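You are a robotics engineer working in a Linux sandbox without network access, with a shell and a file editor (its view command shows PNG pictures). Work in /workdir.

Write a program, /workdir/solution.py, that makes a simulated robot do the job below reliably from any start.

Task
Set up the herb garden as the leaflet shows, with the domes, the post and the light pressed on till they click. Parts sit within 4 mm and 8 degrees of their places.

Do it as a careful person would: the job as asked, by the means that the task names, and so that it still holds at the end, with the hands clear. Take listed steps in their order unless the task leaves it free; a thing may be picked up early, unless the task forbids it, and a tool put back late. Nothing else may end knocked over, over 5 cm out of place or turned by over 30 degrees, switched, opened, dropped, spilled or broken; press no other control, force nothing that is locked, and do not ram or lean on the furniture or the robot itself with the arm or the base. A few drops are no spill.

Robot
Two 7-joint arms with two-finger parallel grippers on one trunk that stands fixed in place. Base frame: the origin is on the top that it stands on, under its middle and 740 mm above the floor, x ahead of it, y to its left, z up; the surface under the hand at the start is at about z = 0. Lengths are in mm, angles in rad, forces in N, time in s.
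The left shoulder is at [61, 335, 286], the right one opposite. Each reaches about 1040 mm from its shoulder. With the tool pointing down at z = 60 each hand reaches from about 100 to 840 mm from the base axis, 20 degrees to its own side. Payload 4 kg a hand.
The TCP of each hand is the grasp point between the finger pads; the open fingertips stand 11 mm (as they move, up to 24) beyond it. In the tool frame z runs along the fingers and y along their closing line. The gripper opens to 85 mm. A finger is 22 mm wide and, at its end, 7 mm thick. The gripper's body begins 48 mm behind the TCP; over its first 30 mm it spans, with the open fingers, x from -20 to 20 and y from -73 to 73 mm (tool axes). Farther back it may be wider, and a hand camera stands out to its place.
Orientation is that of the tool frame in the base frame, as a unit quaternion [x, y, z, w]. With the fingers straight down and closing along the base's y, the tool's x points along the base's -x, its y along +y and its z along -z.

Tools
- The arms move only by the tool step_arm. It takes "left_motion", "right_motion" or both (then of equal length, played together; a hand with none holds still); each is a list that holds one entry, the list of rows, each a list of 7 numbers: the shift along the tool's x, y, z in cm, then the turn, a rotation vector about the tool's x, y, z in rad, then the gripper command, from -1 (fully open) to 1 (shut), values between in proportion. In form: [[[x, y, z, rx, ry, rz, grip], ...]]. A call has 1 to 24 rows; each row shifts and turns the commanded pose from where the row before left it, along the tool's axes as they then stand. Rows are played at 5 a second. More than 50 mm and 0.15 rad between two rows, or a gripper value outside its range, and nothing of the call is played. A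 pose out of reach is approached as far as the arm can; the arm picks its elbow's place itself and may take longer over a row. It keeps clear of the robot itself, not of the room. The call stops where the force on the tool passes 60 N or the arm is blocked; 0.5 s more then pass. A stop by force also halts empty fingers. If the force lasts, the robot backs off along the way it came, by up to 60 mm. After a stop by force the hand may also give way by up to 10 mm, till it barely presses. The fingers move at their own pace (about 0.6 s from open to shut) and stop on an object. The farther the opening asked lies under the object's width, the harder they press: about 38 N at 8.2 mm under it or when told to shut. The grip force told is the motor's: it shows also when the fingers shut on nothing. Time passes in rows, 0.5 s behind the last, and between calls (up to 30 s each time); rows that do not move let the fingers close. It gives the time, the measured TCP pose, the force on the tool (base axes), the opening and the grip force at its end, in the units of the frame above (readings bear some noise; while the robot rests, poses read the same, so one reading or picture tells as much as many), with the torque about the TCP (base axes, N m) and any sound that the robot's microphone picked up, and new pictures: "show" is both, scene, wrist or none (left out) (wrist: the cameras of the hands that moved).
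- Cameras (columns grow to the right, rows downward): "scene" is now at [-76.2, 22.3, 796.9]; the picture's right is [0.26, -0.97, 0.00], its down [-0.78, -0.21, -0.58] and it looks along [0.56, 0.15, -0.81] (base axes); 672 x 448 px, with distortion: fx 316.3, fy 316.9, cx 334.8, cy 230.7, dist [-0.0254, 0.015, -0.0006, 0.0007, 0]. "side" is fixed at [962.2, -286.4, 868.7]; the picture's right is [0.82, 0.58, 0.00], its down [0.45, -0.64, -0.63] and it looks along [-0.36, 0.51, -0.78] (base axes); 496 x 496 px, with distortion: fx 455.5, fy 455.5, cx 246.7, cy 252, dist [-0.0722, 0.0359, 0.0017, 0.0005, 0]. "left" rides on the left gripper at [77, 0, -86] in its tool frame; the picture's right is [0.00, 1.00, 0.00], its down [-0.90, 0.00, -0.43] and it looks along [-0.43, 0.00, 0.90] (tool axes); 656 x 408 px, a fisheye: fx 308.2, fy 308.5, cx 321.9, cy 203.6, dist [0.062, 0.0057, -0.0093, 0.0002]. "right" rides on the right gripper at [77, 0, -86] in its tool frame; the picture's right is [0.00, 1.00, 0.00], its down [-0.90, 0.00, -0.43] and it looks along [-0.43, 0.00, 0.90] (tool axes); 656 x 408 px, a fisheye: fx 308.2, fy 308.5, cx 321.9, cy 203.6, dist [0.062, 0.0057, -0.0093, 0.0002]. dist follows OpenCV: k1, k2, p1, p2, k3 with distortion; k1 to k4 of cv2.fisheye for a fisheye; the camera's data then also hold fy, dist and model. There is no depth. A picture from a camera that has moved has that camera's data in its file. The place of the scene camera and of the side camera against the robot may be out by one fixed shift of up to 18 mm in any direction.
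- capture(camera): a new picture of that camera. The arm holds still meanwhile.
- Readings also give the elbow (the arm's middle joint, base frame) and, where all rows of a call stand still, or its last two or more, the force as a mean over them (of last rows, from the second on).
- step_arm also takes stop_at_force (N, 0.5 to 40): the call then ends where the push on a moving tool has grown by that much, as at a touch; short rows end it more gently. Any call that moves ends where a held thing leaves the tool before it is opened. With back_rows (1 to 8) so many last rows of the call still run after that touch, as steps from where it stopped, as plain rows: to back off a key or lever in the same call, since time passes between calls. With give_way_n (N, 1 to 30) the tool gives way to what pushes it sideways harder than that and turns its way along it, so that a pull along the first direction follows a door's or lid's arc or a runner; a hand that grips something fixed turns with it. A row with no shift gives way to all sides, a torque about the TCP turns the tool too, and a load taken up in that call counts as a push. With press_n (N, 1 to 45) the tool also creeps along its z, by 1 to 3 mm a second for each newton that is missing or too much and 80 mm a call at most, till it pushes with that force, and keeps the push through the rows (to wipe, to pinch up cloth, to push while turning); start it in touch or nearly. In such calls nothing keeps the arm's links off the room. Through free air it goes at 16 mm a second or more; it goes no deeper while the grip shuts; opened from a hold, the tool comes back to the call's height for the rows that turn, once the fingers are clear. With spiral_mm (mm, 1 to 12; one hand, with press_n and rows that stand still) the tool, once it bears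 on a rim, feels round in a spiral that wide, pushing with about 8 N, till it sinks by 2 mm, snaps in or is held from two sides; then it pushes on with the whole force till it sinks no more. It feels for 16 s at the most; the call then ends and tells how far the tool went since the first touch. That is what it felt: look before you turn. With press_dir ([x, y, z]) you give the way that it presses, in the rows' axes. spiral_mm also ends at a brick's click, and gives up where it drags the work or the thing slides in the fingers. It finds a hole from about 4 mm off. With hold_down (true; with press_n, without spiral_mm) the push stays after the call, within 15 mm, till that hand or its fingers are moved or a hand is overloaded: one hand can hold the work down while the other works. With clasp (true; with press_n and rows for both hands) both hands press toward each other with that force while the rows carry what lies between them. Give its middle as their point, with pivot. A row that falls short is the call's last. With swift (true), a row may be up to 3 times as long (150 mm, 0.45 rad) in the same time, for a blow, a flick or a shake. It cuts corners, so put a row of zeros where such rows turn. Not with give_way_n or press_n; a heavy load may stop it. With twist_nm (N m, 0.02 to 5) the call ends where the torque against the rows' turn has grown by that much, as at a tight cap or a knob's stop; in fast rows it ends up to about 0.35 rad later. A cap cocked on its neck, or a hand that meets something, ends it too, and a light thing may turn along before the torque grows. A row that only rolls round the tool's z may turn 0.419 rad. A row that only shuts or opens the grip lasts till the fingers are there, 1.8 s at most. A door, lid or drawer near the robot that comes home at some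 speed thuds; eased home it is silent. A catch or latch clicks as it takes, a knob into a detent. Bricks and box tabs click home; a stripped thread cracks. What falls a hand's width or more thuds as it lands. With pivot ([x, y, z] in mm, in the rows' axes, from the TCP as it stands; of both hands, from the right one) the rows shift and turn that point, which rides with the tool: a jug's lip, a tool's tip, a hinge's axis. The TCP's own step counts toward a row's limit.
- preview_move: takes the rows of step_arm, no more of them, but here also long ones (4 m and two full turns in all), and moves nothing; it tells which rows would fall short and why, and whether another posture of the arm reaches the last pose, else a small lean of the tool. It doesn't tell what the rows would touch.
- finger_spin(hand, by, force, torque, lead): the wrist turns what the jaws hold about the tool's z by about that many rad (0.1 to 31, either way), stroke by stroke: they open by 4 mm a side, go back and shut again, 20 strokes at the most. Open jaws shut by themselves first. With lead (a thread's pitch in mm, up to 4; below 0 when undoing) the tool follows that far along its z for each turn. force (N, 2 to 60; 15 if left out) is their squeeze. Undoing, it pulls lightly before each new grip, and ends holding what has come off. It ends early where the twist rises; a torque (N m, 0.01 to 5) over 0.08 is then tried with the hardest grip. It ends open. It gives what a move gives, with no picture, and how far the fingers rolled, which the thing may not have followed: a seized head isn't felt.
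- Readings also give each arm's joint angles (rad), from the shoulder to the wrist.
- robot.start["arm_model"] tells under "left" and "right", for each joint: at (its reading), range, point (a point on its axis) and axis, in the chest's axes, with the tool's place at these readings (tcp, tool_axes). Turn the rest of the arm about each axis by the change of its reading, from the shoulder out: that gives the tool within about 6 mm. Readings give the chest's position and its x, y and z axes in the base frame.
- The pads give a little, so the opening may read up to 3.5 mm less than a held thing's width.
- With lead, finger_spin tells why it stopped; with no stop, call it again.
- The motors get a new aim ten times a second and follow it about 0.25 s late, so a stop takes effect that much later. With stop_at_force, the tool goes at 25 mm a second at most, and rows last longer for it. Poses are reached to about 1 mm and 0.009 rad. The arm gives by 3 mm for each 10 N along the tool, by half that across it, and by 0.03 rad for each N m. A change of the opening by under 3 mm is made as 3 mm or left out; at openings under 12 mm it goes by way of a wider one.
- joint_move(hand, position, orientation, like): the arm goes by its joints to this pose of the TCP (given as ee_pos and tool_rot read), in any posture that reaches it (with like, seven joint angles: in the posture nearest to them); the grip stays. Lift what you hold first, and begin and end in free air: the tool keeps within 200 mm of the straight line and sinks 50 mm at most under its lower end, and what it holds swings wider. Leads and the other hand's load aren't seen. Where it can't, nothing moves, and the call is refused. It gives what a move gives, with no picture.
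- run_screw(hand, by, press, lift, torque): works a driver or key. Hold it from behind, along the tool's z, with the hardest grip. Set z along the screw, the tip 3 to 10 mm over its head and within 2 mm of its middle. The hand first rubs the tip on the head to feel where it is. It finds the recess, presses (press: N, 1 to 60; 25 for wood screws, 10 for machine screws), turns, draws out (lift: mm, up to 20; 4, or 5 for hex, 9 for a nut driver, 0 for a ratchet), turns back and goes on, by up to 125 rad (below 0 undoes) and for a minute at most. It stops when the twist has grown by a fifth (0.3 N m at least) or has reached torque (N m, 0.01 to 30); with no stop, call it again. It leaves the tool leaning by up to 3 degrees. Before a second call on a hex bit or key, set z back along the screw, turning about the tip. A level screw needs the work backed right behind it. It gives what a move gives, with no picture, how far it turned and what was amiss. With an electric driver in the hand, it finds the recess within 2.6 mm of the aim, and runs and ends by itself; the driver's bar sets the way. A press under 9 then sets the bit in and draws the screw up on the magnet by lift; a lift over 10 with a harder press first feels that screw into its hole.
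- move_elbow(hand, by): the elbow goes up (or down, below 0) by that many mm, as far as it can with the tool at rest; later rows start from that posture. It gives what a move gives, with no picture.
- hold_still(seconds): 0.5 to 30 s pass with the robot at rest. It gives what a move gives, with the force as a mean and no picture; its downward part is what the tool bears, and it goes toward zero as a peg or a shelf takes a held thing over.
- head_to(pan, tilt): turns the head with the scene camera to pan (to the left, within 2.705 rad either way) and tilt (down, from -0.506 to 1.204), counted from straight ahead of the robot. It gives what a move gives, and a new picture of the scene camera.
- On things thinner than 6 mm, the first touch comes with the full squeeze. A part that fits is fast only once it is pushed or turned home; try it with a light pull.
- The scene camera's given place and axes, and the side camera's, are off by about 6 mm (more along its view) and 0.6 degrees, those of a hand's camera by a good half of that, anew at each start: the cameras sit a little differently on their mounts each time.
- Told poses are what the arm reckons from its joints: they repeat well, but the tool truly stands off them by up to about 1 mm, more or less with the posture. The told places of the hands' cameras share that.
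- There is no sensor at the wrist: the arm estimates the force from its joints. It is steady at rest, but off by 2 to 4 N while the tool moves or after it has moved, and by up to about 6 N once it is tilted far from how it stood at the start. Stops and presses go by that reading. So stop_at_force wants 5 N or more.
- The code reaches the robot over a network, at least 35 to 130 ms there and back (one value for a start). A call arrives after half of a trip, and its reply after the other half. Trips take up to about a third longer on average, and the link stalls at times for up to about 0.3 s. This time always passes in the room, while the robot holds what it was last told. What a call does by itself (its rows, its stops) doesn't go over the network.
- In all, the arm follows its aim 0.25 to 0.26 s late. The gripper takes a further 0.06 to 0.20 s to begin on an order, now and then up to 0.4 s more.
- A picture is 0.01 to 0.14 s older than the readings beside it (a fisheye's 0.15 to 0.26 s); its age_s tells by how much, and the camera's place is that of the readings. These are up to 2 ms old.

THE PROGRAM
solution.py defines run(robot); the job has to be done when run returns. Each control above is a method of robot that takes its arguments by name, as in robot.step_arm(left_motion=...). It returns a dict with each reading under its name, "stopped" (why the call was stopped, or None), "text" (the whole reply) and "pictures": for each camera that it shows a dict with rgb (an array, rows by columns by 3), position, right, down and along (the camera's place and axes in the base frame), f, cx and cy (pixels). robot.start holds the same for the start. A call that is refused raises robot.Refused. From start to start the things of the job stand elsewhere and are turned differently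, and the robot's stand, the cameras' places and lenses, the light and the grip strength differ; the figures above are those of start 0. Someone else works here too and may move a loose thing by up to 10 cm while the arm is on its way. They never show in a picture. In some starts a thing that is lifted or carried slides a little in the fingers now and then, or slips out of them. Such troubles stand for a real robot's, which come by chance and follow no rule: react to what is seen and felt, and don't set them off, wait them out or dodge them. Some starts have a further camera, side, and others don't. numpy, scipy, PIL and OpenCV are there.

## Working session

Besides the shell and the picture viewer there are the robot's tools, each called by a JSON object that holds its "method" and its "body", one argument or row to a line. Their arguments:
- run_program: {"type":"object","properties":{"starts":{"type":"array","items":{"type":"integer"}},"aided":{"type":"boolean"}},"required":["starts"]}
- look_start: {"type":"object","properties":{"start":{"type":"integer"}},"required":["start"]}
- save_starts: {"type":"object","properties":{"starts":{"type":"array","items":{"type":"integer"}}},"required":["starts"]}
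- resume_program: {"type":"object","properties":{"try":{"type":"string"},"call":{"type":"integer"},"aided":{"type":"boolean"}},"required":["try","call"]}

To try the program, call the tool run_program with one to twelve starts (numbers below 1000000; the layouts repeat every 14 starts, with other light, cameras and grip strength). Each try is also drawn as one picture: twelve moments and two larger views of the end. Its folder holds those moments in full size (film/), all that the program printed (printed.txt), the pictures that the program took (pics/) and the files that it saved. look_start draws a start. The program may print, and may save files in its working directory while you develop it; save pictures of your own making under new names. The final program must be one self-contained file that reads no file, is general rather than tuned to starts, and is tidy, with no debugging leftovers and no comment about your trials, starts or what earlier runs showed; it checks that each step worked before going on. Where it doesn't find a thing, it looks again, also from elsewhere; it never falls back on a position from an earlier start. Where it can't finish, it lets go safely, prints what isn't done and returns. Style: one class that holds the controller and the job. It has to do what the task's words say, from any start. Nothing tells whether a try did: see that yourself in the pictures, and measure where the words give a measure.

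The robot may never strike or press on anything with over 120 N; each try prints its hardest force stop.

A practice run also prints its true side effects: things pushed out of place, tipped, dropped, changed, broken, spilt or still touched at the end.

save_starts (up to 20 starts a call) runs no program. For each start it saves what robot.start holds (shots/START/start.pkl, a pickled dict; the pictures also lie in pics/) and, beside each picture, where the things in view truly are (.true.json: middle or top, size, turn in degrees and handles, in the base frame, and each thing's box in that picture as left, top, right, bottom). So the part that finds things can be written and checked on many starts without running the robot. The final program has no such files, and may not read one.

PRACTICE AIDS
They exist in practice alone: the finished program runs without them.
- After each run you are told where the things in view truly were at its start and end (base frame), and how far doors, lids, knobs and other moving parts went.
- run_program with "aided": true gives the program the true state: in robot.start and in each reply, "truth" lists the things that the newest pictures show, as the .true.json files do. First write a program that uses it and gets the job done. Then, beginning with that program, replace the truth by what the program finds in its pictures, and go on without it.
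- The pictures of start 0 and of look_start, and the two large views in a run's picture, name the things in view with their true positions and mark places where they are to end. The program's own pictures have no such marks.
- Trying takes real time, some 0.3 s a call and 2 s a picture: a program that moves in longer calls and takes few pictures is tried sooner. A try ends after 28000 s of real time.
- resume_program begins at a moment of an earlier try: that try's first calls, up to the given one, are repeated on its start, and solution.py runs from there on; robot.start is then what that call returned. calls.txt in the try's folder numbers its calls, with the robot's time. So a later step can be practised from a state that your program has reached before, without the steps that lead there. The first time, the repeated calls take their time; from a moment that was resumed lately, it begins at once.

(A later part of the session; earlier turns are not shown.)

```bash
cd /workdir; cat dev/src/a_head.py dev/src/b_shapes.py
```

```text
"""Sets up the herb garden with the left arm and the camera on its hand.

Lengths are in mm and poses are 4 x 4 matrices in the base frame. Every thing has a model made of convex
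solids. The models are fitted to the pictures, before and after each grip, and the same solids keep the
hand clear of whatever it isn't meant to touch.
"""
from functools import lru_cache
from itertools import product
from types import SimpleNamespace

import cv2
import numpy as np
from scipy.ndimage import gaussian_filter1d
from scipy.spatial import ConvexHull
from scipy.spatial.transform import Rotation


class Record(SimpleNamespace):
    """A bundle of named values that equals only itself."""
    __eq__, __ne__, __hash__ = object.__eq__, object.__ne__, object.__hash__


# ---------------------------------------------------------------- geometry

def unit(v):
    return v / np.maximum(np.linalg.norm(v, axis=-1, keepdims=True), 1e-9)


def shift(x=0.0, y=0.0, z=0.0):
    offset = np.stack(np.broadcast_arrays(x, y, z), -1)
    out = np.tile(np.eye(4), offset.shape[:-1] + (1, 1))
    out[..., :3, 3] = offset
    return out


def motion(offset, rotvec):
    """Poses from offsets and rotation vectors."""
    rotvec = np.asarray(rotvec, float)
    out = np.tile(np.eye(4), rotvec.shape[:-1] + (1, 1))
    out[..., :3, :3] = Rotation.from_rotvec(rotvec.reshape(-1, 3)).as_matrix().reshape(rotvec.shape + (3,))
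    out[..., :3, 3] = offset
    return out


def turn(axis, degrees):
    return motion(0.0, np.radians(degrees)[..., None] * np.eye(3)["xyz".index(axis)])


def rotvec(pose):
    return Rotation.from_matrix(pose[..., :3, :3].reshape(-1, 3, 3)).as_rotvec().reshape(pose.shape[:-2] + (3,))


def inverse(pose):
    return np.linalg.inv(pose)


def apply(pose, points):
    return np.asarray(points, float) @ np.swapaxes(pose[..., :3, :3], -1, -2) + pose[..., None, :3, 3]


def apart(a, b):
    """The distance in mm and the angle in degrees between poses."""
    between = inverse(a) @ b
    return np.linalg.norm(between[..., :3, 3], axis=-1), np.degrees(np.linalg.norm(rotvec(between), axis=-1))


def between(a, b, shares):
    """Poses on the straight way from a to b."""
    shares = np.asarray(shares, float)[:, None]
    step = inverse(a) @ b
    return a @ motion(shares * step[:3, 3], shares * rotvec(step))


def lean(pose):
    """The angle of a pose's z axis from the vertical, in degrees."""
    return np.degrees(np.arccos(np.clip(pose[..., 2, 2], -1, 1)))


def heading_of(pose):
    return np.degrees(np.arctan2(pose[..., 1, 0], pose[..., 0, 0]))


def pointing(x, y, z, heading, tilt=0.0):
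    """A tool pose: fingers down, camera toward the heading, then tilted that way."""
    return shift(x, y, z) @ turn("z", heading) @ turn("y", -np.asarray(tilt)) @ turn("x", 180)


# ---------------------------------------------------------------- solids

def outline(half_x, half_y, radius, z, x=0.0, y=0.0):
    """A level rectangle with rounded corners, anticlockwise."""
    steps = 8 if radius else 1
    angle = (np.arange(4 * steps) + 0.5) * np.pi / 2 / steps
    way = np.c_[np.cos(angle), np.sin(angle)]
    points = np.sign(way) * [half_x - radius, half_y - radius] + way * radius / np.cos(angle[0]) + [x, y]
    return np.c_[points, np.full(len(points), float(z))]


def circle(radius, z, x=0.0):
    return outline(radius, radius, radius, z, x)


def trapezium(near_half, far_half, half_y, z, y=0.0):
    return np.array([[far_half, y + half_y, z], [-far_half, y + half_y, z],
                     [-near_half, y - half_y, z], [near_half, y - half_y, z]], float)


def edge_points(starts, ends, first, second, spacing):
    """Points along edges, each with its edge's direction, its share of the length and both faces' normals."""
    length = np.linalg.norm(ends - starts, axis=1)
    pieces = np.ceil(length / spacing).astype(int)
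    edge = np.repeat(np.arange(len(starts)), pieces)
    share = (np.arange(len(edge)) - np.repeat(np.cumsum(pieces) - pieces, pieces) + 0.5) / pieces[edge]
    along = (ends - starts)[edge]
    return Record(points=starts[edge] + share[:, None] * along, along=along / pieces[edge, None],
                  first=first[edge], second=second[edge])


def solid(*rings, colour=None, spacing=6.0):
    """The convex body through level outlines with equally many corners, given from the bottom up."""
    corner = np.array(rings)
    after = np.roll(corner, -1, 1)
    side = unit(np.cross(after[:-1] - corner[:-1] + after[1:] - corner[1:], corner[1:] - corner[:-1]))
    up = np.tile([0.0, 0.0, 1.0], (1, corner.shape[1], 1))
    faces = np.concatenate([-up, side, up])
    edges = edge_points(*(np.concatenate([level.reshape(-1, 3), rising.reshape(-1, 3)]) for level, rising in
                          ((corner, corner[:-1]), (after, corner[1:]), (faces[:-1], np.roll(side, 1, 1)),
                           (faces[1:], side))), spacing)
    normals = np.vstack([-up[0, 0], side.reshape(-1, 3), up[0, 0]])
    corners = corner.reshape(-1, 3)
    return Record(corners=corners, normals=normals, offsets=(corners @ normals.T).max(0), edges=edges, colour=colour,
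                  low=corners.min(0), high=corners.max(0))


def box(half_x, half_y, z0, z1, radius=0.0, x=0.0, y=0.0, **options):
    return solid(outline(half_x, half_y, radius, z0, x, y), outline(half_x, half_y, radius, z1, x, y), **options)


def lathe(*profile, **options):
    return solid(*(circle(radius, z) for radius, z in profile), **options)


def opening_rim(ring):
    """The edge of an opening in a top face."""
    up = np.tile([0.0, 0.0, 1.0], (len(ring), 1))
    return edge_points(ring, np.roll(ring, -1, 0), up, up, 5.0)


def distance(body, points, limit):
    """A lower bound of the points' distances from a solid, up to the limit."""
    out = np.full(points.shape[:-1], float(limit))
    near = np.all((points > body.low - limit) & (points < body.high + limit), -1)
    if near.any():
        inner = points[near]
        planes = (inner @ body.normals.T - body.offsets).max(1)
        beyond = np.linalg.norm(np.maximum(np.maximum(body.low - inner, inner - body.high), 0), axis=1)
        out[near] = np.minimum(np.where(planes > 0, np.maximum(planes, beyond), planes), limit)
    return out


def thinned(points, spacing):
    return points[np.unique(np.round(points / spacing), axis=0, return_index=True)[1]]


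def skin(solids, spacing):
    """Points that cover the corners and edges of solids."""
    return thinned(np.vstack([body.corners for body in solids] + [body.edges.points for body in solids]), spacing)


def fingertip(opening):
    """How far the fingertips stand beyond the TCP."""
    return np.sqrt(57.15 ** 2 - (opening / 2 - 4.93) ** 2) - 32.05


def finger_solids(opening):
    inner, tip, out = opening / 2, fingertip(opening), []
    for side in (1, -1):
        def ring(half_x, y0, y1, z):
            return outline(half_x, (y1 - y0) / 2, 0, z, y=side * (y0 + y1) / 2)
        out += [solid(ring(11, inner, inner + 12, tip - 37), ring(11, inner, inner + 7.5, tip), spacing=5.0),
                solid(ring(20, inner - 3, inner + 32, tip - 58), ring(20, inner - 3, inner + 32, tip - 45),
                      ring(14, inner, inner + 20, tip - 35), spacing=9.0),
                solid(ring(20, 5, 69, -92), ring(20, inner - 3, inner + 32, tip - 58), spacing=12.0)]
    return out


CAMERA = (76.8, 0.0, -86.1)
PALM = [box(20, 30, -78, -50, spacing=8.0), box(36, 43, -100, -78, spacing=14.0),
        box(22, 22, -119, -75, x=83, spacing=11.0), box(14, 22, -130, -88, x=-51, spacing=11.0),
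        box(45, 45, -175, -140, x=40, spacing=15.0), box(25, 16, -140, -105, x=60, spacing=15.0),
        lathe(*((46, z) for z in (-175, -150, -125, -100)))]
PALM_POINTS = np.vstack([skin(PALM[:-1], 5.0), PALM[-1].corners[::2]])


@lru_cache
def hand_points(opening):
    return np.vstack([skin(finger_solids(opening), 3.0), PALM_POINTS])


# ---------------------------------------------------------------- the things

BOARD_TOP = 10.0
DECK_TOP = 82.0
SOCKET_Y = 73.5
HOLES = (-86.0, 0.0, 86.0)
RIB_X = 43.0


def visible_edges(solids, rims):
    """The edge points of the coloured solids and of the rims, without those that lie within another solid."""
    groups = [(body.edges, body.colour, body) for body in solids if body.colour] + [(rim, "", None) for rim in rims]
    keep = [np.all([distance(other, edges.points, 1.0) > 0.3 for other in solids if other is not body] + [
        np.ones(len(edges.points), bool)], 0) if body else slice(None) for edges, _, body in groups]
    merged = Record(**{name: np.vstack([np.empty((0, 3))] + [getattr(group[0], name)[kept] for group, kept in
                                                             zip(groups, keep)])
                       for name in ("points", "along", "first", "second")})
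    merged.colour = np.concatenate([[]] + [np.full(len(group[0].points[kept]), group[1])
                                           for group, kept in zip(groups, keep)])
    merged.sharp = (merged.colour == "") | ((merged.first * merged.second).sum(1) < 0.7)
    return merged


def kind(name, solids, rims=(), lies=(), rests=(), tilts=(0,), rolls=(0,), twins=(np.eye(4),), round=False):
    """A kind of thing.

    Other than upright, it can be set down turned about its x axis by `lies`, and is often found turned by `rests`.
    After a fall it may be turned by any of the `tilts` about x and `rolls` about y. `twins` are moves that hardly show.
    """
    corners = np.vstack([body.corners for body in solids])
    middle = (corners.min(0) + corners.max(0)) / 2

    def resting(tilts, rolls=(0,)):
        ways = [turn("x", tilt) @ turn("y", roll) @ shift(*-middle) for tilt in tilts for roll in rolls]
        return [shift(z=-apply(way, corners)[:, 2].min()) @ way for way in ways]

    return Record(name=name, solids=solids, edges=visible_edges(solids, rims), corners=corners, middle=middle,
                  radius=np.linalg.norm(corners - middle, axis=1).max(), skin=skin(solids, 7.0), round=round,
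                  stands=resting((0, *lies)), rests=resting((0, *lies, *rests)), tumbles=resting(tilts, rolls),
                  twins=twins)


ANY_TILT = range(0, 181, 20)
TANK = kind("tank", [box(135, 58, 0, 78, 28, colour="white"), box(21.8, 16.5, 0, 78, y=SOCKET_Y, colour="white")],
            [opening_rim(outline(131.3, 54.2, 26, 78)), opening_rim(trapezium(14.7, 10.6, 9.5, 78, SOCKET_Y))],
            twins=turn("z", [0, 180]))
DECK = kind("deck", [box(134.8, 58, 5.5, 10, 28, colour="black"), box(130, 53, 0, 5.5, 24, colour="black"),
                     box(2.5, 17, 10, 23, x=RIB_X), box(2.5, 17, 10, 23, x=-RIB_X)],
            [opening_rim(circle(19.7, 10, x)) for x in HOLES], tilts=range(-45, 46, 15), rolls=range(-24, 25, 12))
BASKET = kind("basket", [lathe((12.3, 0), (19.5, 39), colour="white"), lathe((24.6, 39), (24.6, 41), colour="white"),
                         lathe((21.8, 41), (21.8, 52), colour="white")], [opening_rim(circle(18.1, 52))],
              lies=[74], rests=[180], tilts=ANY_TILT, round=True)
PLUG = kind("plug", [lathe((8, 0), (14.3, 40), (14.3, 56), colour="brown")], lies=[82], rests=[180],
            tilts=ANY_TILT, round=True)
DOME = kind("dome", [lathe((24.3, 0), (24.4, 11.5), (23.3, 17), (21.2, 22.3), (16.7, 27.8), colour="blue")],
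            lies=[113], rests=[20, 180], tilts=ANY_TILT, round=True)
POST = kind("post", [solid(trapezium(14, 10, 9, 0), trapezium(14, 10, 9, 35), colour="black"),
                     solid(trapezium(11.3, 7.9, 6.8, 35), trapezium(11.3, 7.9, 6.8, 199), colour="white")],
            rests=[90], tilts=range(30, 151, 12), twins=turn("z", [0, 102, 180, 258]))
LIGHT = kind("light", [box(115, 26.5, 2, 20, 23, colour="white"), box(15.7, 17, 5, 20, y=43, colour="white"),
                       box(19, 14.4, 0, 22, y=SOCKET_Y, colour="white")],
             tilts=range(-80, 81, 20), rolls=range(-36, 37, 12))
PARTS_BOARD = kind("parts board", [box(130, 150, 0, 9.5, 12, colour="green"), box(18, 115, 9.5, 24, x=-22),
                                   box(16, 3, 9.5, 26, x=104, y=62), box(16, 3, 9.5, 26, x=104, y=-29)],
                   [opening_rim(shift(y=y)[:3, 3] + circle(11.4, 24, -22)) for y in (-90, 0, 90)],
                   twins=turn("z", [0, 90, 180, 270]))
FAR_BOARD = kind("far board", [box(140, 150, 0, 9.5, 12, colour="green")], twins=turn("z", [0, 90]))

LEAFLET = kind("leaflet", [solid(outline(210, 10, 0, 0, y=-10), outline(210, 8, 0, 8, y=-12), colour="white"),
                           solid(outline(210, 1, 0, 8, y=-5), outline(210, 1, 0, 80, y=-41), colour="white"),
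                           solid(outline(210, 95, 0, 0, y=-97), outline(210, 2, 0, 268, y=-137))],
               twins=shift(np.arange(-80, 81, 40)))

# Room that the left hand leaves to its own arm's foot and to the head's mast.
TRUNK = kind("trunk", [box(50, 50, 0, 340, 50, x=60, y=332), box(60, 60, 0, 900, 60, x=-25)])


def grip_family(point, headings, pitches, width, depth, squeeze, play, cost=0.0, fits=True, aside=0.0, skew=0.0):
    """Grips that close on a point of a thing, `depth` behind the fingertips.

    The jaws come `play` wider than the thing and shut to `squeeze` under its width. With `aside`, a pitched
    finger meets the point that much nearer to its lower corner. With `skew` they come turned by that angle and
    straighten the thing as they shut. `fits` tells whether the grips serve to fit the thing.
    """
    def tool(heading, pitch):
        return pointing(*point, heading, pitch) @ shift(x=aside * np.sign(pitch), z=depth - fingertip(width))

    return [Record(tool=tool(heading + skew, pitch), hold=tool(heading, pitch), width=width,
                   wide=min(width + play, 85.0), shut=max(width - squeeze, 0.0), cost=cost + min(abs(pitch), 80) / 12,
                   fits=fits)
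            for heading in headings for pitch in pitches]


def both_ways(*angles):
    return [sign * angle for angle in angles for sign in (1, -1)]


def low_grips(x, y, headings, pitches, width, floor, **options):
    """Grips on a low thing whose fingers end just over the floor, however they are pitched."""
    return [grip for pitch in pitches for grip in
            grip_family((x, y, floor + 11 * abs(np.sin(np.radians(pitch)))), headings, [pitch], width, 0.0, **options)]


AROUND = range(0, 360, 15)
DECK.grips = [grip for x in (RIB_X, -RIB_X) for grip in
              low_grips(x, 0, (90, 270), [0] + both_ways(8, 16, 24), 5.0, 12.0, squeeze=5, play=26)]
UPTURNED = both_ways(*range(90, 180, 15)) + [180]
BASKET.grips = (grip_family((0, 0, 48.5), AROUND, [0, 10, -10], 43.5, 4.0, 5, 22)
                + grip_family((0, 0, 48.5), AROUND, both_ways(*range(20, 81, 10)), 49.0, 9.0, 6, 18, 1.0)
                + grip_family((0, 0, 37), AROUND, UPTURNED, 49.0, 7.0, 6, 18, fits=False))
PLUG.grips = (grip_family((0, 0, 49), AROUND, [0] + both_ways(*range(10, 81, 10)), 29.0, 6.5, 5, 20)
              + grip_family((0, 0, 43), AROUND, UPTURNED, 29.0, 5.0, 5, 20, fits=False)
              + grip_family((0, 0, 12), AROUND, UPTURNED[-5:], 22.0, 6.0, 6, 20, 5.0, fits=False))
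DOME.grips = (grip_family((0, 0, 2.5), AROUND, [0], 48.0, 0.0, 9, 18)
              + grip_family((0, 0, 4.0), AROUND, both_ways(10), 48.0, 0.0, 9, 18, 1.0)
              + [grip for pitch in (20, 30, 40) for grip in
                 grip_family((0, 0, 2 + 5 * np.sin(np.radians(pitch))), AROUND, both_ways(pitch), 48.0, 0.0, 9, 18,
                             pitch / 10, aside=6.0)]
              + grip_family((0, 0, 13), AROUND, both_ways(50, 60, 70), 48.0, 6.0, 9, 18, 12.0)
              + grip_family((0, 0, 10), AROUND, both_ways(75) + UPTURNED, 48.0, 7.0, 9, 18, fits=False))
POST.grips = (grip_family((0, 0, 188), (0, 180), [0] + both_ways(10, 20, 30), 14.0, 14.0, 14, 26)
              + [grip for z in (105, 135, 185) for depth in (9.5, 5.5, 3.5) for heading, width in ((90, 24), (0, 14))
                 for grip in grip_family((0, 0, z), (heading, heading + 180), both_ways(70, 80, 90), width, depth,
                                         width, 24, 9.5 - depth, False)])
LIGHT.grips = (low_grips(0, SOCKET_Y, (90, 270), [0] + both_ways(10, 20, 30), 38.0, 4.0, squeeze=38, play=24)
               + [grip for skew in (0, 12, -12, 24, -24) for x, y, heading, width in
                  ((0, SOCKET_Y, 90, 38.0), (0, 46, 90, 30.0), (42, 0, 0, 54.0), (-42, 0, 0, 54.0),
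                   (70, 0, 0, 54.0), (-70, 0, 0, 54.0))
                  for grip in low_grips(x, y, (heading, heading + 180), (0, 25, 40, 50, 56, 61), width, 2.5,
                                        squeeze=width, play=26 + abs(skew), fits=False, skew=skew,
                                        cost=abs(skew) / 3 + np.hypot(x, y - 10) / 20)])

# For each part: how far above its seat it is brought, a rim can catch it and it is surely inside, the height on the
# part of what surrounds the seat, the push that sets it (N), and where a part that clicks can be pressed from above.
for _part, *_values in ((DECK, 35, 6, 3.5, 0, 8, None), (BASKET, 60, 39, 5, 39, 0, None), (PLUG, 70, 49, 5, 49, 0, None),
                        (DOME, 40, 9, 4, -1, 22, (0, 0, 28.5)), (POST, 55, 28, 16, 0, 30, (0, 0, 199)),
                        (LIGHT, 40, 17, 12.5, 0, 34, (0, SOCKET_Y, 22))):
    _part.lead, _part.entry, _part.inside, _part.ledge, _part.push, _part.button = _values
APPROACH = 55.0
LIFT = 45.0
REGRIP_COST = 20.0

# Places, headings and tilts of the tool from which the hand camera sees the whole work area from all sides.
SURVEY = [(520, 330, 200, -90, 40), (330, 170, 230, -80, 0), (300, 300, 200, -130, 15), (400, 200, 200, 0, 15),
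          (500, 200, 190, 0, -25), (600, 170, 250, -50, 20), (760, 260, 200, -20, 40), (850, 150, 190, 20, 50),
          (570, 230, 250, 60, 25), (560, 100, 200, 90, 40), (380, 100, 190, 95, 25), (340, 250, 240, 90, 0)]
UNKNOWN = kind("unknown", [box(520, 200, 0, 120, x=620, y=200),
                           solid(outline(320, 125, 0, 0, 580, -100), outline(320, 55, 0, 280, 580, -170))])
```

```bash
cd /workdir; cat dev/src/e_plan.py
```

```text
    # ------------------------------------------------------------ choosing grips

    def usable_grips(self, part):
        """The grips of a kind of part whose open fingers come in without touching the part itself."""
        if part.name not in self.grip_lists:
            itself = [Record(kind=part, pose=np.eye(4))]
            wide = np.array([grip.wide for grip in part.grips])
            tools = np.array([grip.tool for grip in part.grips])
            gap = np.zeros(len(tools))
            for opening in np.unique(wide):
                chosen, points = wide == opening, hand_points(opening)
                gap[chosen] = np.min([self.gaps(tools[chosen] @ shift(z=-back), points, itself, 3.0)
                                      for back in (0, 15, 35)], 0)
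            self.grip_lists[part.name] = [grip for grip, room in zip(part.grips, gap) if room > 1.0]
        return self.grip_lists[part.name]

    def reach_cost(self, tools, lift, things):
        """What it costs the arm to come to the tool poses along the fingers and from above."""
        joints, miss = self.solve(tools)
        cost = self.strain(joints, miss) + self.distrust(tools)
        for other in (tools, tools @ shift(z=-APPROACH), shift(z=lift) @ tools):
            alive = np.isfinite(cost)
            if alive.any():
                reached, miss = self.solve(other[alive], joints[alive])
                cost[alive] = np.maximum(cost[alive], self.strain(reached, miss))
                cost[alive] += np.where(self.arm_room(reached, things) < 10, np.inf, 0)
        return cost

    def rate(self, thing, tools, grips, lift, releasing=False):
        """What it costs to have the hand on the thing at the tool poses; infinite where it can't be."""
        openings = np.array([min(grip.width + 12, grip.wide) if releasing else grip.wide for grip in grips])
        sizes = np.c_[openings, [grip.width for grip in grips]]
        _, first, same = np.unique(np.c_[np.round(tools[:, :3].reshape(-1, 12), 2) + 0.0, sizes], axis=0,
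                                   return_index=True, return_inverse=True)
        tools, sizes = tools[first], sizes[first]
        things = self.obstacles(thing)
        cost = self.reach_cost(tools, lift, things[:-1])
        for opening, width in np.unique(sizes, axis=0):
            alive = np.flatnonzero(np.isfinite(cost) & (sizes == [opening, width]).all(1))
            wide, shut = hand_points(opening), hand_points(width)
            for points, way, least in ((wide, lambda at: at, 0.7), (shut, lambda at: at, 0.7),
                                       (wide, lambda at: shift(z=8) @ at, 2.0),
                                       (wide, lambda at: at @ shift(z=-25), 2.0),
                                       (wide, lambda at: at @ shift(z=-APPROACH), 4.0),
                                       (shut, lambda at: shift(z=lift / 2) @ at, 2.0),
                                       (shut, lambda at: shift(z=lift) @ at, 4.0)):
                if len(alive):
                    room = self.room(way(tools[alive]), points, things)
                    cost[alive] += np.where(room < least, np.inf, (least > 1) * 0.7 * np.maximum(9 - room, 0))
                    alive = alive[room >= least]
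        return cost[same.ravel()]

    def release_height(self, grip, pose, floor):
        """How far above the pose a thing must be let go for the fingers to stay over the floor."""
        lowest = apply(pose @ grip.hold, skin(finger_solids(grip.width)[::3], 3.0))[..., 2].min(-1)
        return np.maximum(floor + 2 - lowest, 0)

    def fitting_costs(self, thing, grips, seats):
        """For each grip, the cost of fitting the thing with it and the best of the seat's equal poses."""
        floor = seats[0][2, 3] + thing.kind.ledge
        tools = np.concatenate([shift(z=self.release_height(grip, seats[0], floor)) @ seats @ grip.hold
                                for grip in grips])
        cost = self.rate(thing, tools, [grip for grip in grips for _ in seats], thing.kind.lead, True)
        cost = cost.reshape(len(grips), -1) + 0.5 * np.abs(self.elbow_up(tools)[:, 6]).reshape(len(grips), -1)
        return cost.min(1), cost.argmin(1)

    def picking_costs(self, thing, pose, grips):
        tools = pose @ np.array([grip.tool for grip in grips])
        return (self.rate(thing, tools, grips, LIFT) + [grip.cost for grip in grips]
                + 0.5 * np.abs(self.elbow_up(tools)[:, 6]) + lean(tools @ turn("x", 180)) / 25)

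    def plan(self, thing, seats):
        """A grip, and either the seat that it leads to or a spot where the thing can be gripped anew."""
        grips = self.usable_grips(thing.kind)
        costs = self.picking_costs(thing, thing.pose, grips)
        takes = [(cost, grip) for cost, grip in zip(costs, grips) if np.isfinite(cost)]
        if not takes:
            raise Setback("no grip reaches the " + thing.kind.name)
        direct = [(cost, grip) for cost, grip in takes if grip.fits]
        if direct:
            fitting, which = self.fitting_costs(thing, [grip for _, grip in direct], seats)
            total = fitting + [cost for cost, _ in direct]
            best = total.argmin()
            if np.isfinite(total[best]):
                return Record(grip=direct[best][1], seat=which[best], spot=None, cost=total[best])
        return self.plan_spot(thing, seats, takes)

    def rough_costs(self, spots, floors, grips, slack=0.0):
        """For each spot and grip, a quick estimate of the cost that leaves out what stands around."""
        tools = spots[:, None] @ np.array([grip.hold for grip in grips])
        lowest = np.transpose([(column[:, 2, :3] @ hand_points(grip.width).T).min(1) + column[:, 2, 3]
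                               for column, grip in zip(tools.swapaxes(0, 1), grips)])
        clear = lowest > floors[:, None] + 0.5 - slack
        cost = np.full(clear.shape, np.inf)
        if clear.any():
            joints = self.elbow_up(tools[clear])
            miss = np.linalg.norm((self.forward(joints)[0] - tools[clear])[:, :3, 3], axis=1)
            cost[clear] = self.strain(joints, miss / 5) + np.abs(joints[:, 6]) + lean(tools[clear] @ turn("x", 180)) / 25
        return cost

    def plan_spot(self, thing, seats, takes):
        """The best spot to set the thing down on with one of the grips, on the way to a grip that can fit it."""
        grips = self.usable_grips(thing.kind)
        spots, floors, spot_costs = self.free_spots(thing, 200000 // len(grips))
        fits = np.array([grip.fits for grip in grips])
        to_go = np.full(len(grips), np.inf)
        to_go[fits] = self.fitting_costs(thing, [grip for grip in grips if grip.fits], seats)[0]
        if not (np.isfinite(to_go).any() and len(spots)):
            raise Setback("no way to bring the " + thing.kind.name + " to its seat")
        table = self.rough_costs(spots, floors, grips) + [grip.cost for grip in grips]
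        for _ in range(3):
            by_spot = (table + (spot_costs + (table + to_go).min(1))[:, None]).min(0)
            to_go = np.minimum(to_go, REGRIP_COST + by_spot)
        if len(takes) > 12:
            takes = sorted(takes, key=lambda take: take[0] + by_spot[grips.index(take[1])])[:12]
        spins = turn("z", AROUND if thing.kind.round else [0])
        poses = (spots[:, None] @ spins).reshape(-1, 4, 4)
        spot_of = np.arange(len(poses)) // len(spins)
        so_far = spot_costs[spot_of, None] + [cost for cost, _ in takes]
        rough = (so_far + self.rough_costs(poses, floors[spot_of], [grip for _, grip in takes], 4.0)
                 + (table + to_go).min(1)[spot_of, None])
        order, plans, onward = np.argsort(rough, None)[:min(np.isfinite(rough).sum(), 1200)], [], {}
        for first in range(0, len(order), 60):
            pose, take = np.unravel_index(order[first:first + 60], rough.shape)
            used = [takes[i][1] for i in take]
            tools = np.array([shift(z=self.release_height(grip, poses[i], floors[spot_of[i]] - 1)) @ poses[i] @ grip.hold
                              for i, grip in zip(pose, used)])
            cost = so_far[pose, take] + self.rate(thing, tools, used, LIFT, True)
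            for i in np.flatnonzero(np.isfinite(cost))[:10]:
                spot = spot_of[pose[i]]
                if spot not in onward:
                    best = np.argsort(table[spot] + to_go)[:8]
                    onward[spot] = (self.picking_costs(thing, spots[spot], [grips[j] for j in best]) + to_go[best]).min()
                plans.append(Record(grip=used[i], seat=None, spot=poses[pose[i]], cost=cost[i] + onward[spot]))
            if plans and min(plan.cost for plan in plans) < rough[pose[-1], take[-1]] + 10:
                break
        if not any(np.isfinite(plan.cost) for plan in plans):
            raise Setback("no spot to set the " + thing.kind.name + " down")
        return min(plans, key=lambda plan: plan.cost)

    def free_spots(self, thing, most):
        """Resting poses on bare table or board with room around them, with the height of each floor and a cost."""
        found, others = [], self.obstacles(thing)
        for number, stand in enumerate(thing.kind.stands):
            x, y, heading = self.chance.uniform([200, -120, 0], [960, 360, 360], (20000, 3)).T
            places, body = shift(x, y, 0) @ turn("z", heading), apply(stand, thing.kind.skin)
            foot = body[body[:, 2] < 3]
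            rim = np.vstack([foot + (30 if thing.kind is POST or number else 10) * unit(foot * [1, 1, 0]), foot])
            height = self.bare_height(apply(places, rim))
            level = height[:, np.abs(rim[:, 0]) < 50].min(1) >= height.max(1)
            floors = height[level].max(1)
            places = shift(z=floors) @ places[level]
            room = np.minimum(self.gaps(shift(z=40) @ places, thinned(body, 15.0), others, 40.0),
                              4 * self.gaps(shift(z=9) @ places, rim, others, 10.0))
            way = sum(np.linalg.norm(places[:, :2, 3] - other.pose[:2, 3], axis=1) for other in (thing, self.tank))
            kept = np.flatnonzero(room > 20)[:most // len(thing.kind.stands)]
            found.append((places[kept] @ stand, floors[kept], (way / 100 + (40 - room) / 4 + 10 * number)[kept]))
        return map(np.concatenate, zip(*found))
```

```bash
cd /workdir; cat dev/src/f_job.py
```

```text
    # ------------------------------------------------------------ handling

    def rise(self):
        """Lifts the hand clear of the table, after backing it out along its fingers as far as that takes."""
        start, points, ways = self.tool(), self.moving_points(max(self.opening, self.width())), []
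        for back in (30, 70, 120) if self.held is None and start[2, 3] < 150 else (0, 30, 70, 120):
            out = start @ shift(z=-back)
            top = shift(z=max(145 - apply(out, points)[:, 2].min(), 30)) @ out
            room = self.gaps(between(out, top, [0.35, 0.7, 1]), points, self.obstacles(), 4.0).min()
            ways.append((room - back / 30, out, top))
        _, out, top = max(ways, key=lambda way: way[0])
        self.line(out, 10.0)
        self.line(top, 15.0)

    def holding(self):
        return self.width() > max(self.grip.shut + 0.8, 2.0) and abs(self.width() - self.grip.width) < 9

    def expect_holding(self):
        if not self.holding():
            raise Setback("the " + self.held.kind.name + " slipped out")

    def sight(self, thing):
        """Looks at a thing that the hand is about to take."""
        view, before = self.look(), thing.pose
        self.check(view, thing)
        spin = 0.01 if thing.kind.round and lean(before) < 5 else 4
        if self.follow([thing], [view], (4, 4, 0.3, 0.3, 0.3, spin)) is False:
            self.lose(thing)
            raise Setback("moved: " + thing.kind.name)
        if np.linalg.norm(apply(thing.pose - before, [thing.kind.middle])) > 5:
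            raise Setback("the " + thing.kind.name + " has shifted")

    def fetch(self, thing, grip):
        """Picks a thing up, looking at it twice on the way in."""
        self.opening, self.grip = grip.wide, grip
        self.travel(thing.pose @ grip.tool @ shift(z=-APPROACH))
        self.sight(thing)
        self.settle(thing.pose @ grip.tool @ shift(z=-22), tolerance=2.0)
        self.sight(thing)
        goal = thing.pose @ grip.tool
        try:
            self.settle(goal)
            self.set_jaws(grip.shut)
            if not self.holding():
                raise Setback("the fingers missed the " + thing.kind.name)
        except Setback:
            self.set_jaws(grip.wide)
            self.lose(thing, fell=True)
            raise
        self.held, self.taken_from, self.misses = thing, thing.pose, 0
        thing.in_hand = shift(*(inverse(self.tool()) @ goal)[:3, 3] * [1, 0, 1]) @ inverse(grip.hold)
        self.expect_free(self.line(shift(z=LIFT) @ goal, 12.0))
        self.inspect()

    def inspect(self, least=0.35):
        """Looks at the held thing and past it; returns the garden's offset in that view."""
        view = self.look()
        self.expect_holding()
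        self.fit_in_hand(view)
        return self.check(view, least=least)

    def let_go(self):
        thing, grip = self.held, self.grip
        thing.pose = self.tool() @ thing.in_hand
        self.set_jaws(min(grip.width + 12, grip.wide))
        self.held = None
        self.line(self.tool() @ shift(z=-APPROACH), 12.0)

    def set_down(self, spot):
        """Stands the held thing on a spot."""
        thing = self.held
        self.travel(shift(z=LIFT) @ spot @ inverse(thing.in_hand))
        self.inspect()
        self.settle(shift(z=8) @ spot @ inverse(thing.in_hand), tolerance=2.0)
        if thing.kind is POST:
            self.inspect()
            self.settle(shift(z=8) @ spot @ inverse(thing.in_hand), tolerance=2.0)
        self.line(shift(z=-11) @ self.tool(), 3.0, stop_at_force=5)
        self.line(shift(z=0.4) @ self.tool())
        self.let_go()
        thing.pose = shift(*(thing.pose - spot)[:2, 3]) @ spot
        if lean(spot) > 10:
            self.lose(thing)
        elif not self.follow([thing], [self.look()], (3, 3, 0.3, 0.3, 0.3, 3)):
            self.lose(thing, fell=True)
            raise Setback("the " + thing.kind.name + " didn't stay")

    def press(self, force, rows, **options):
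        """Pushes straight down; returns whether something clicked."""
        self.heard = ""
        self.play([self.tool()] * rows, press_n=force, press_dir=(-self.tool()[2, :3]).tolist(), **options)
        return "snap" in self.heard or "click" in self.heard

    def insert(self, seat, index):
        """Puts the held thing into its seat, presses it home and lets go."""
        thing, part = self.held, self.held.kind
        pose = self.seat_poses(seat)[index]
        self.travel(shift(z=part.lead) @ pose @ inverse(thing.in_hand))
        offset = self.inspect(0.55)
        goal = offset @ pose @ inverse(thing.in_hand)
        tip = apply(thing.in_hand, [[0, SOCKET_Y * (part is LIGHT), 0]])[0]
        drop = float(self.release_height(Record(hold=inverse(thing.in_hand), width=self.grip.width), pose,
                                         pose[2, 3] + part.ledge))
        entered = drop + part.inside

        def height():
            return (apply(self.tool(), [tip]) - apply(goal, [tip]))[0, 2]

        self.settle(shift(z=part.entry + 6) @ goal, tip)
        self.line(shift(z=(drop or -3) - height()) @ self.tool(), 4.0, stop_at_force=7)
        if part.push:
            if height() > 3:
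                thing.clicked = self.press(10, 8)
            if height() > entered and not thing.clicked:
                thing.clicked = self.press(12, 2, spiral_mm=4)
            for force in (part.push, min(part.push + 10, 45)) if part.button and height() < entered else ():
                thing.clicked = thing.clicked or self.press(force, 6)
            self.press(3, 4)
        if not thing.clicked:
            self.expect_holding()
            if height() > entered:
                self.line(shift(z=part.lead) @ goal, 10.0)
                self.misses += 1
                self.garden_measured = False
                raise Setback("the " + part.name + " doesn't go in")
            self.check(self.look(), least=0.55)
        self.let_go()
        thing.pose = pose
        self.confirm(thing)

    def confirm(self, thing):
        """Makes sure that a part that has just been let go is in its seat."""
        view = self.look()
        offset = self.check(view, thing)
        thing.pose = offset @ thing.pose
        there = self.follow([thing], [view], IN_SEAT, 0.6)
        thing.pose = inverse(offset) @ thing.pose
        if not (there and self.take_seat(thing)):
            thing.clicked = False
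            self.lose(thing, fell=True)

    def press_from_above(self, thing):
        """Presses a part that is in its seat with the shut fingers till it clicks."""
        top = apply(thing.pose, [thing.kind.button])[0]
        heading, tilt = (grid.ravel() for grid in np.meshgrid(np.arange(0, 360, 15), [0, 10, 20]))
        tools = pointing(*top, heading, tilt) @ shift(z=-fingertip(0.0) - 1)
        cost = self.rate(thing, tools, [Record(width=0.0, wide=0.0)] * len(tools), LIFT) + tilt
        if not np.isfinite(cost).any():
            raise Setback("the " + thing.kind.name + " can't be pressed")
        self.opening = 0.0
        self.travel(shift(z=LIFT) @ tools[cost.argmin()])
        tool = self.check(self.look()) @ tools[cost.argmin()]
        self.settle(shift(z=thing.kind.entry) @ tool)
        self.line(shift(z=-4) @ tool, 3.0, stop_at_force=6)
        thing.clicked = self.press(10, 6)
        if self.tool()[2, 3] < tool[2, 3] + thing.kind.inside:
            thing.clicked = thing.clicked or self.press(min(thing.kind.push + 10, 45), 8)
        self.press(3, 4)
        thing.clicked = thing.clicked or self.tool()[2, 3] < tool[2, 3] - 0.3
        self.line(shift(z=LIFT) @ self.tool(), 12.0)
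        if not thing.clicked:
            self.unseat(thing)
            raise Setback("the " + thing.kind.name + " doesn't click")

    # ------------------------------------------------------------ the job

    def list_seats(self):
        """The places of the parts in the leaflet's order, each given on the part that carries it."""
        def seat(part, carrier, *offset):
            return Record(kind=part, carrier=carrier, offset=shift(*offset), thing=None)

        tank = Record(thing=self.tank)
        deck, post = seat(DECK, tank, 0, 0, 72), seat(POST, tank, 0, SOCKET_Y, 50)
        baskets = [seat(BASKET, deck, x, 0, -29) for x in HOLES]
        return ([deck] + baskets + [seat(PLUG, basket, 0, 0, 3) for basket in baskets]
                + [seat(DOME, basket, 0, 0, 43) for basket in baskets] + [post, seat(LIGHT, post, 0, -SOCKET_Y, 182)])

    def seat_poses(self, seat):
        """All the poses that a part may have in a seat."""
        carrier = seat.carrier.thing.pose if seat.carrier.thing else self.seat_poses(seat.carrier)[0]
        turns = AROUND if seat.kind.round else (0, 180) if seat.kind is DECK else (0,)
        return carrier @ seat.offset @ turn("z", np.array(turns))

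    def take_seat(self, thing):
        """Counts a thing as fitted if it is in a free seat; one that has yet to click may stand a little high."""
        for seat in self.seats:
            if seat.kind is thing.kind and seat.thing is None and seat.carrier.thing:
                poses = self.seat_poses(seat)
                pose = poses[apart(poses, thing.pose)[1].argmin()]
                error = inverse(pose) @ thing.pose
                foot = apply(error, [[0, SOCKET_Y * (thing.kind is LIGHT), 0]])[0] - [0, SOCKET_Y * (thing.kind is LIGHT), 0]
                high = thing.kind.entry if thing.kind.button else 3.5
                if np.linalg.norm(foot[:2]) < 3.5 and -3.5 < foot[2] < high and lean(error) < 7 and (
                        thing.kind.round or abs(heading_of(error)) < 6):
                    seat.thing, thing.seated, thing.pose = thing, True, pose
                    self.garden_measured &= thing.kind is not DECK
                    return True
        return False

    def unseat(self, thing):
        """Takes a thing off the list of those fitted, so that it is looked for again."""
        next(seat for seat in self.seats if seat.thing is thing).thing = None
        thing.seated = thing.clicked = False
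        self.lose(thing, fell=True)

    def choose(self, part, seats):
        """The loose thing of a kind to take next, with its plan; the awkward ones go first."""
        plans, trouble = [], None
        for thing in sorted(self.of_kind(part), key=lambda thing: -lean(thing.pose)):
            if not thing.seated:
                try:
                    plans.append((thing, self.plan(thing, seats)))
                except Setback as setback:
                    trouble = setback
                if plans and plans[-1][1].spot is None:
                    return plans[-1]
        if not plans:
            raise trouble
        return plans[0]

    def deliver(self, free):
        """Takes the held thing to one of the free seats, or else to a spot where it can be gripped anew."""
        thing = self.held
        measured = Record(**{**vars(self.grip), "hold": inverse(thing.in_hand)})
        poses = np.concatenate([self.seat_poses(seat) for seat in free])
        if self.grip.fits and free[0].carrier.thing and self.misses < 2:
            for grip in [measured] + [self.grip] * int(max(apart(measured.hold, self.grip.hold)) < 3.5):
                cost, which = self.fitting_costs(thing, [grip], poses)
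                if np.isfinite(cost[0]):
                    number, index = divmod(which[0], len(poses) // len(free))
                    return self.insert(free[number], index)
        try:
            spot = self.plan_spot(thing, poses, [(0.0, measured)]).spot
        except Setback:
            self.set_down(self.taken_from)
            raise
        self.set_down(spot)

    def advance(self):
        """Does the next piece of the job; returns False once there is none."""
        if self.table is None:
            self.park_right_hand()
            self.survey()
        if any(thing.pose is None for thing in self.things):
            self.search()
        if not self.garden_measured:
            views = self.measure_garden()
            if len(self.garden()) == 2:
                self.fit(self.garden(), views, [FLAT, FLAT], (2.5, 2))
            self.garden_measured = True
        for thing in self.things:
            if not thing.seated and thing is not self.held:
                self.take_seat(thing)
            if thing.seated and thing is not self.tank and thing.kind.button and not thing.clicked:
                self.press_from_above(thing)
                return True
        part = self.held.kind if self.held else next((seat.kind for seat in self.seats if seat.thing is None), None)
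        if part is None:
            return not self.review()
        if self.held is None and part is BASKET and not self.light_in_reach:
            part = LIGHT
        free = [seat for seat in self.seats if seat.kind is part and seat.thing is None]
        if self.held is None:
            thing, plan = self.choose(part, np.concatenate([self.seat_poses(seat) for seat in free]))
            if part is LIGHT and plan.spot is None and not free[0].carrier.thing:
                self.light_in_reach = True
                return True
            if part is LIGHT and plan.spot is None:
                self.measure_post()
            self.fetch(thing, plan.grip)
        self.deliver(free)
        return True

    def review(self):
        """Looks the garden over; returns whether every part that shows is still in its seat."""
        views, amiss = self.measure_garden(), []
        for seat in self.seats:
            agreement, shown = self.agreement([seat.thing], views)
            amiss += [seat.thing] * int(shown > 30 and agreement < 0.35)
        for thing in amiss:
            self.unseat(thing)
        return not amiss

    def measure_post(self):
        """Finds where the top of the fitted post is, which the light will hide."""
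        post = self.of_kind(POST)[0]
        views = self.look_from(self.vantages(apply(post.pose, [POST.button])[0] - [0, 0, 25], 3, 110.0))
        if not self.follow([thing for thing in self.garden() if thing is not post], views, STEADY):
            self.lose(self.tank)
            raise Setback("the tank has been moved")
        post.pose = self.seat_poses(self.seats[-2])[0]
        self.fit([post], views, [(0.5, 0.5, 0.5, 0.7, 0.7, 1.5)], (4, 2.5, 1.5, 1.5), [post.pose @ shift(z=15)])

    def recover(self):
        """Gets the hand clear after a setback, and gives up for lost what is no longer in it."""
        self.failed_aims += [self.aim] * (self.aim is not None)
        self.reply = self.robot.hold_still(seconds=1.0)
        if self.held and not self.holding():
            self.held.pose = self.tool() @ self.held.in_hand
            self.lose(self.held, fell=True)
            self.held = None
            self.set_jaws(self.grip.wide)
        self.rise()

    def attempt(self, step):
        """Runs a step and returns what it returns; after a setback, gets clear and returns True."""
        try:
            return step()
        except Stuck as stuck:
            print("Stopping:", stuck)
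            return False
        except (Setback, self.robot.Refused, ValueError) as setback:
            print("Setback:", setback)
            return step == self.recover or self.attempt(self.recover) is not False

    def put_back(self):
        """Frees the hand, if it still holds something."""
        if self.held:
            self.set_down(self.taken_from)

    def lower_and_let_go(self):
        if self.held:
            self.line(shift(z=-self.tool()[2, 3]) @ self.tool(), 5.0, stop_at_force=5)
            self.let_go()

    def run(self):
        for _ in range(60):
            if not self.attempt(self.advance):
                break
        for step in (self.put_back, self.put_back, self.lower_and_let_go, lambda: self.travel(self.home)):
            self.attempt(step)
        undone = [seat.kind.name for seat in self.seats
                  if seat.thing is None or seat.kind.button and not seat.thing.clicked]
        print("Not done: " + ", ".join(undone) if undone else "The herb garden is set up.")


def run(robot):
    HerbGarden(robot).run()
```

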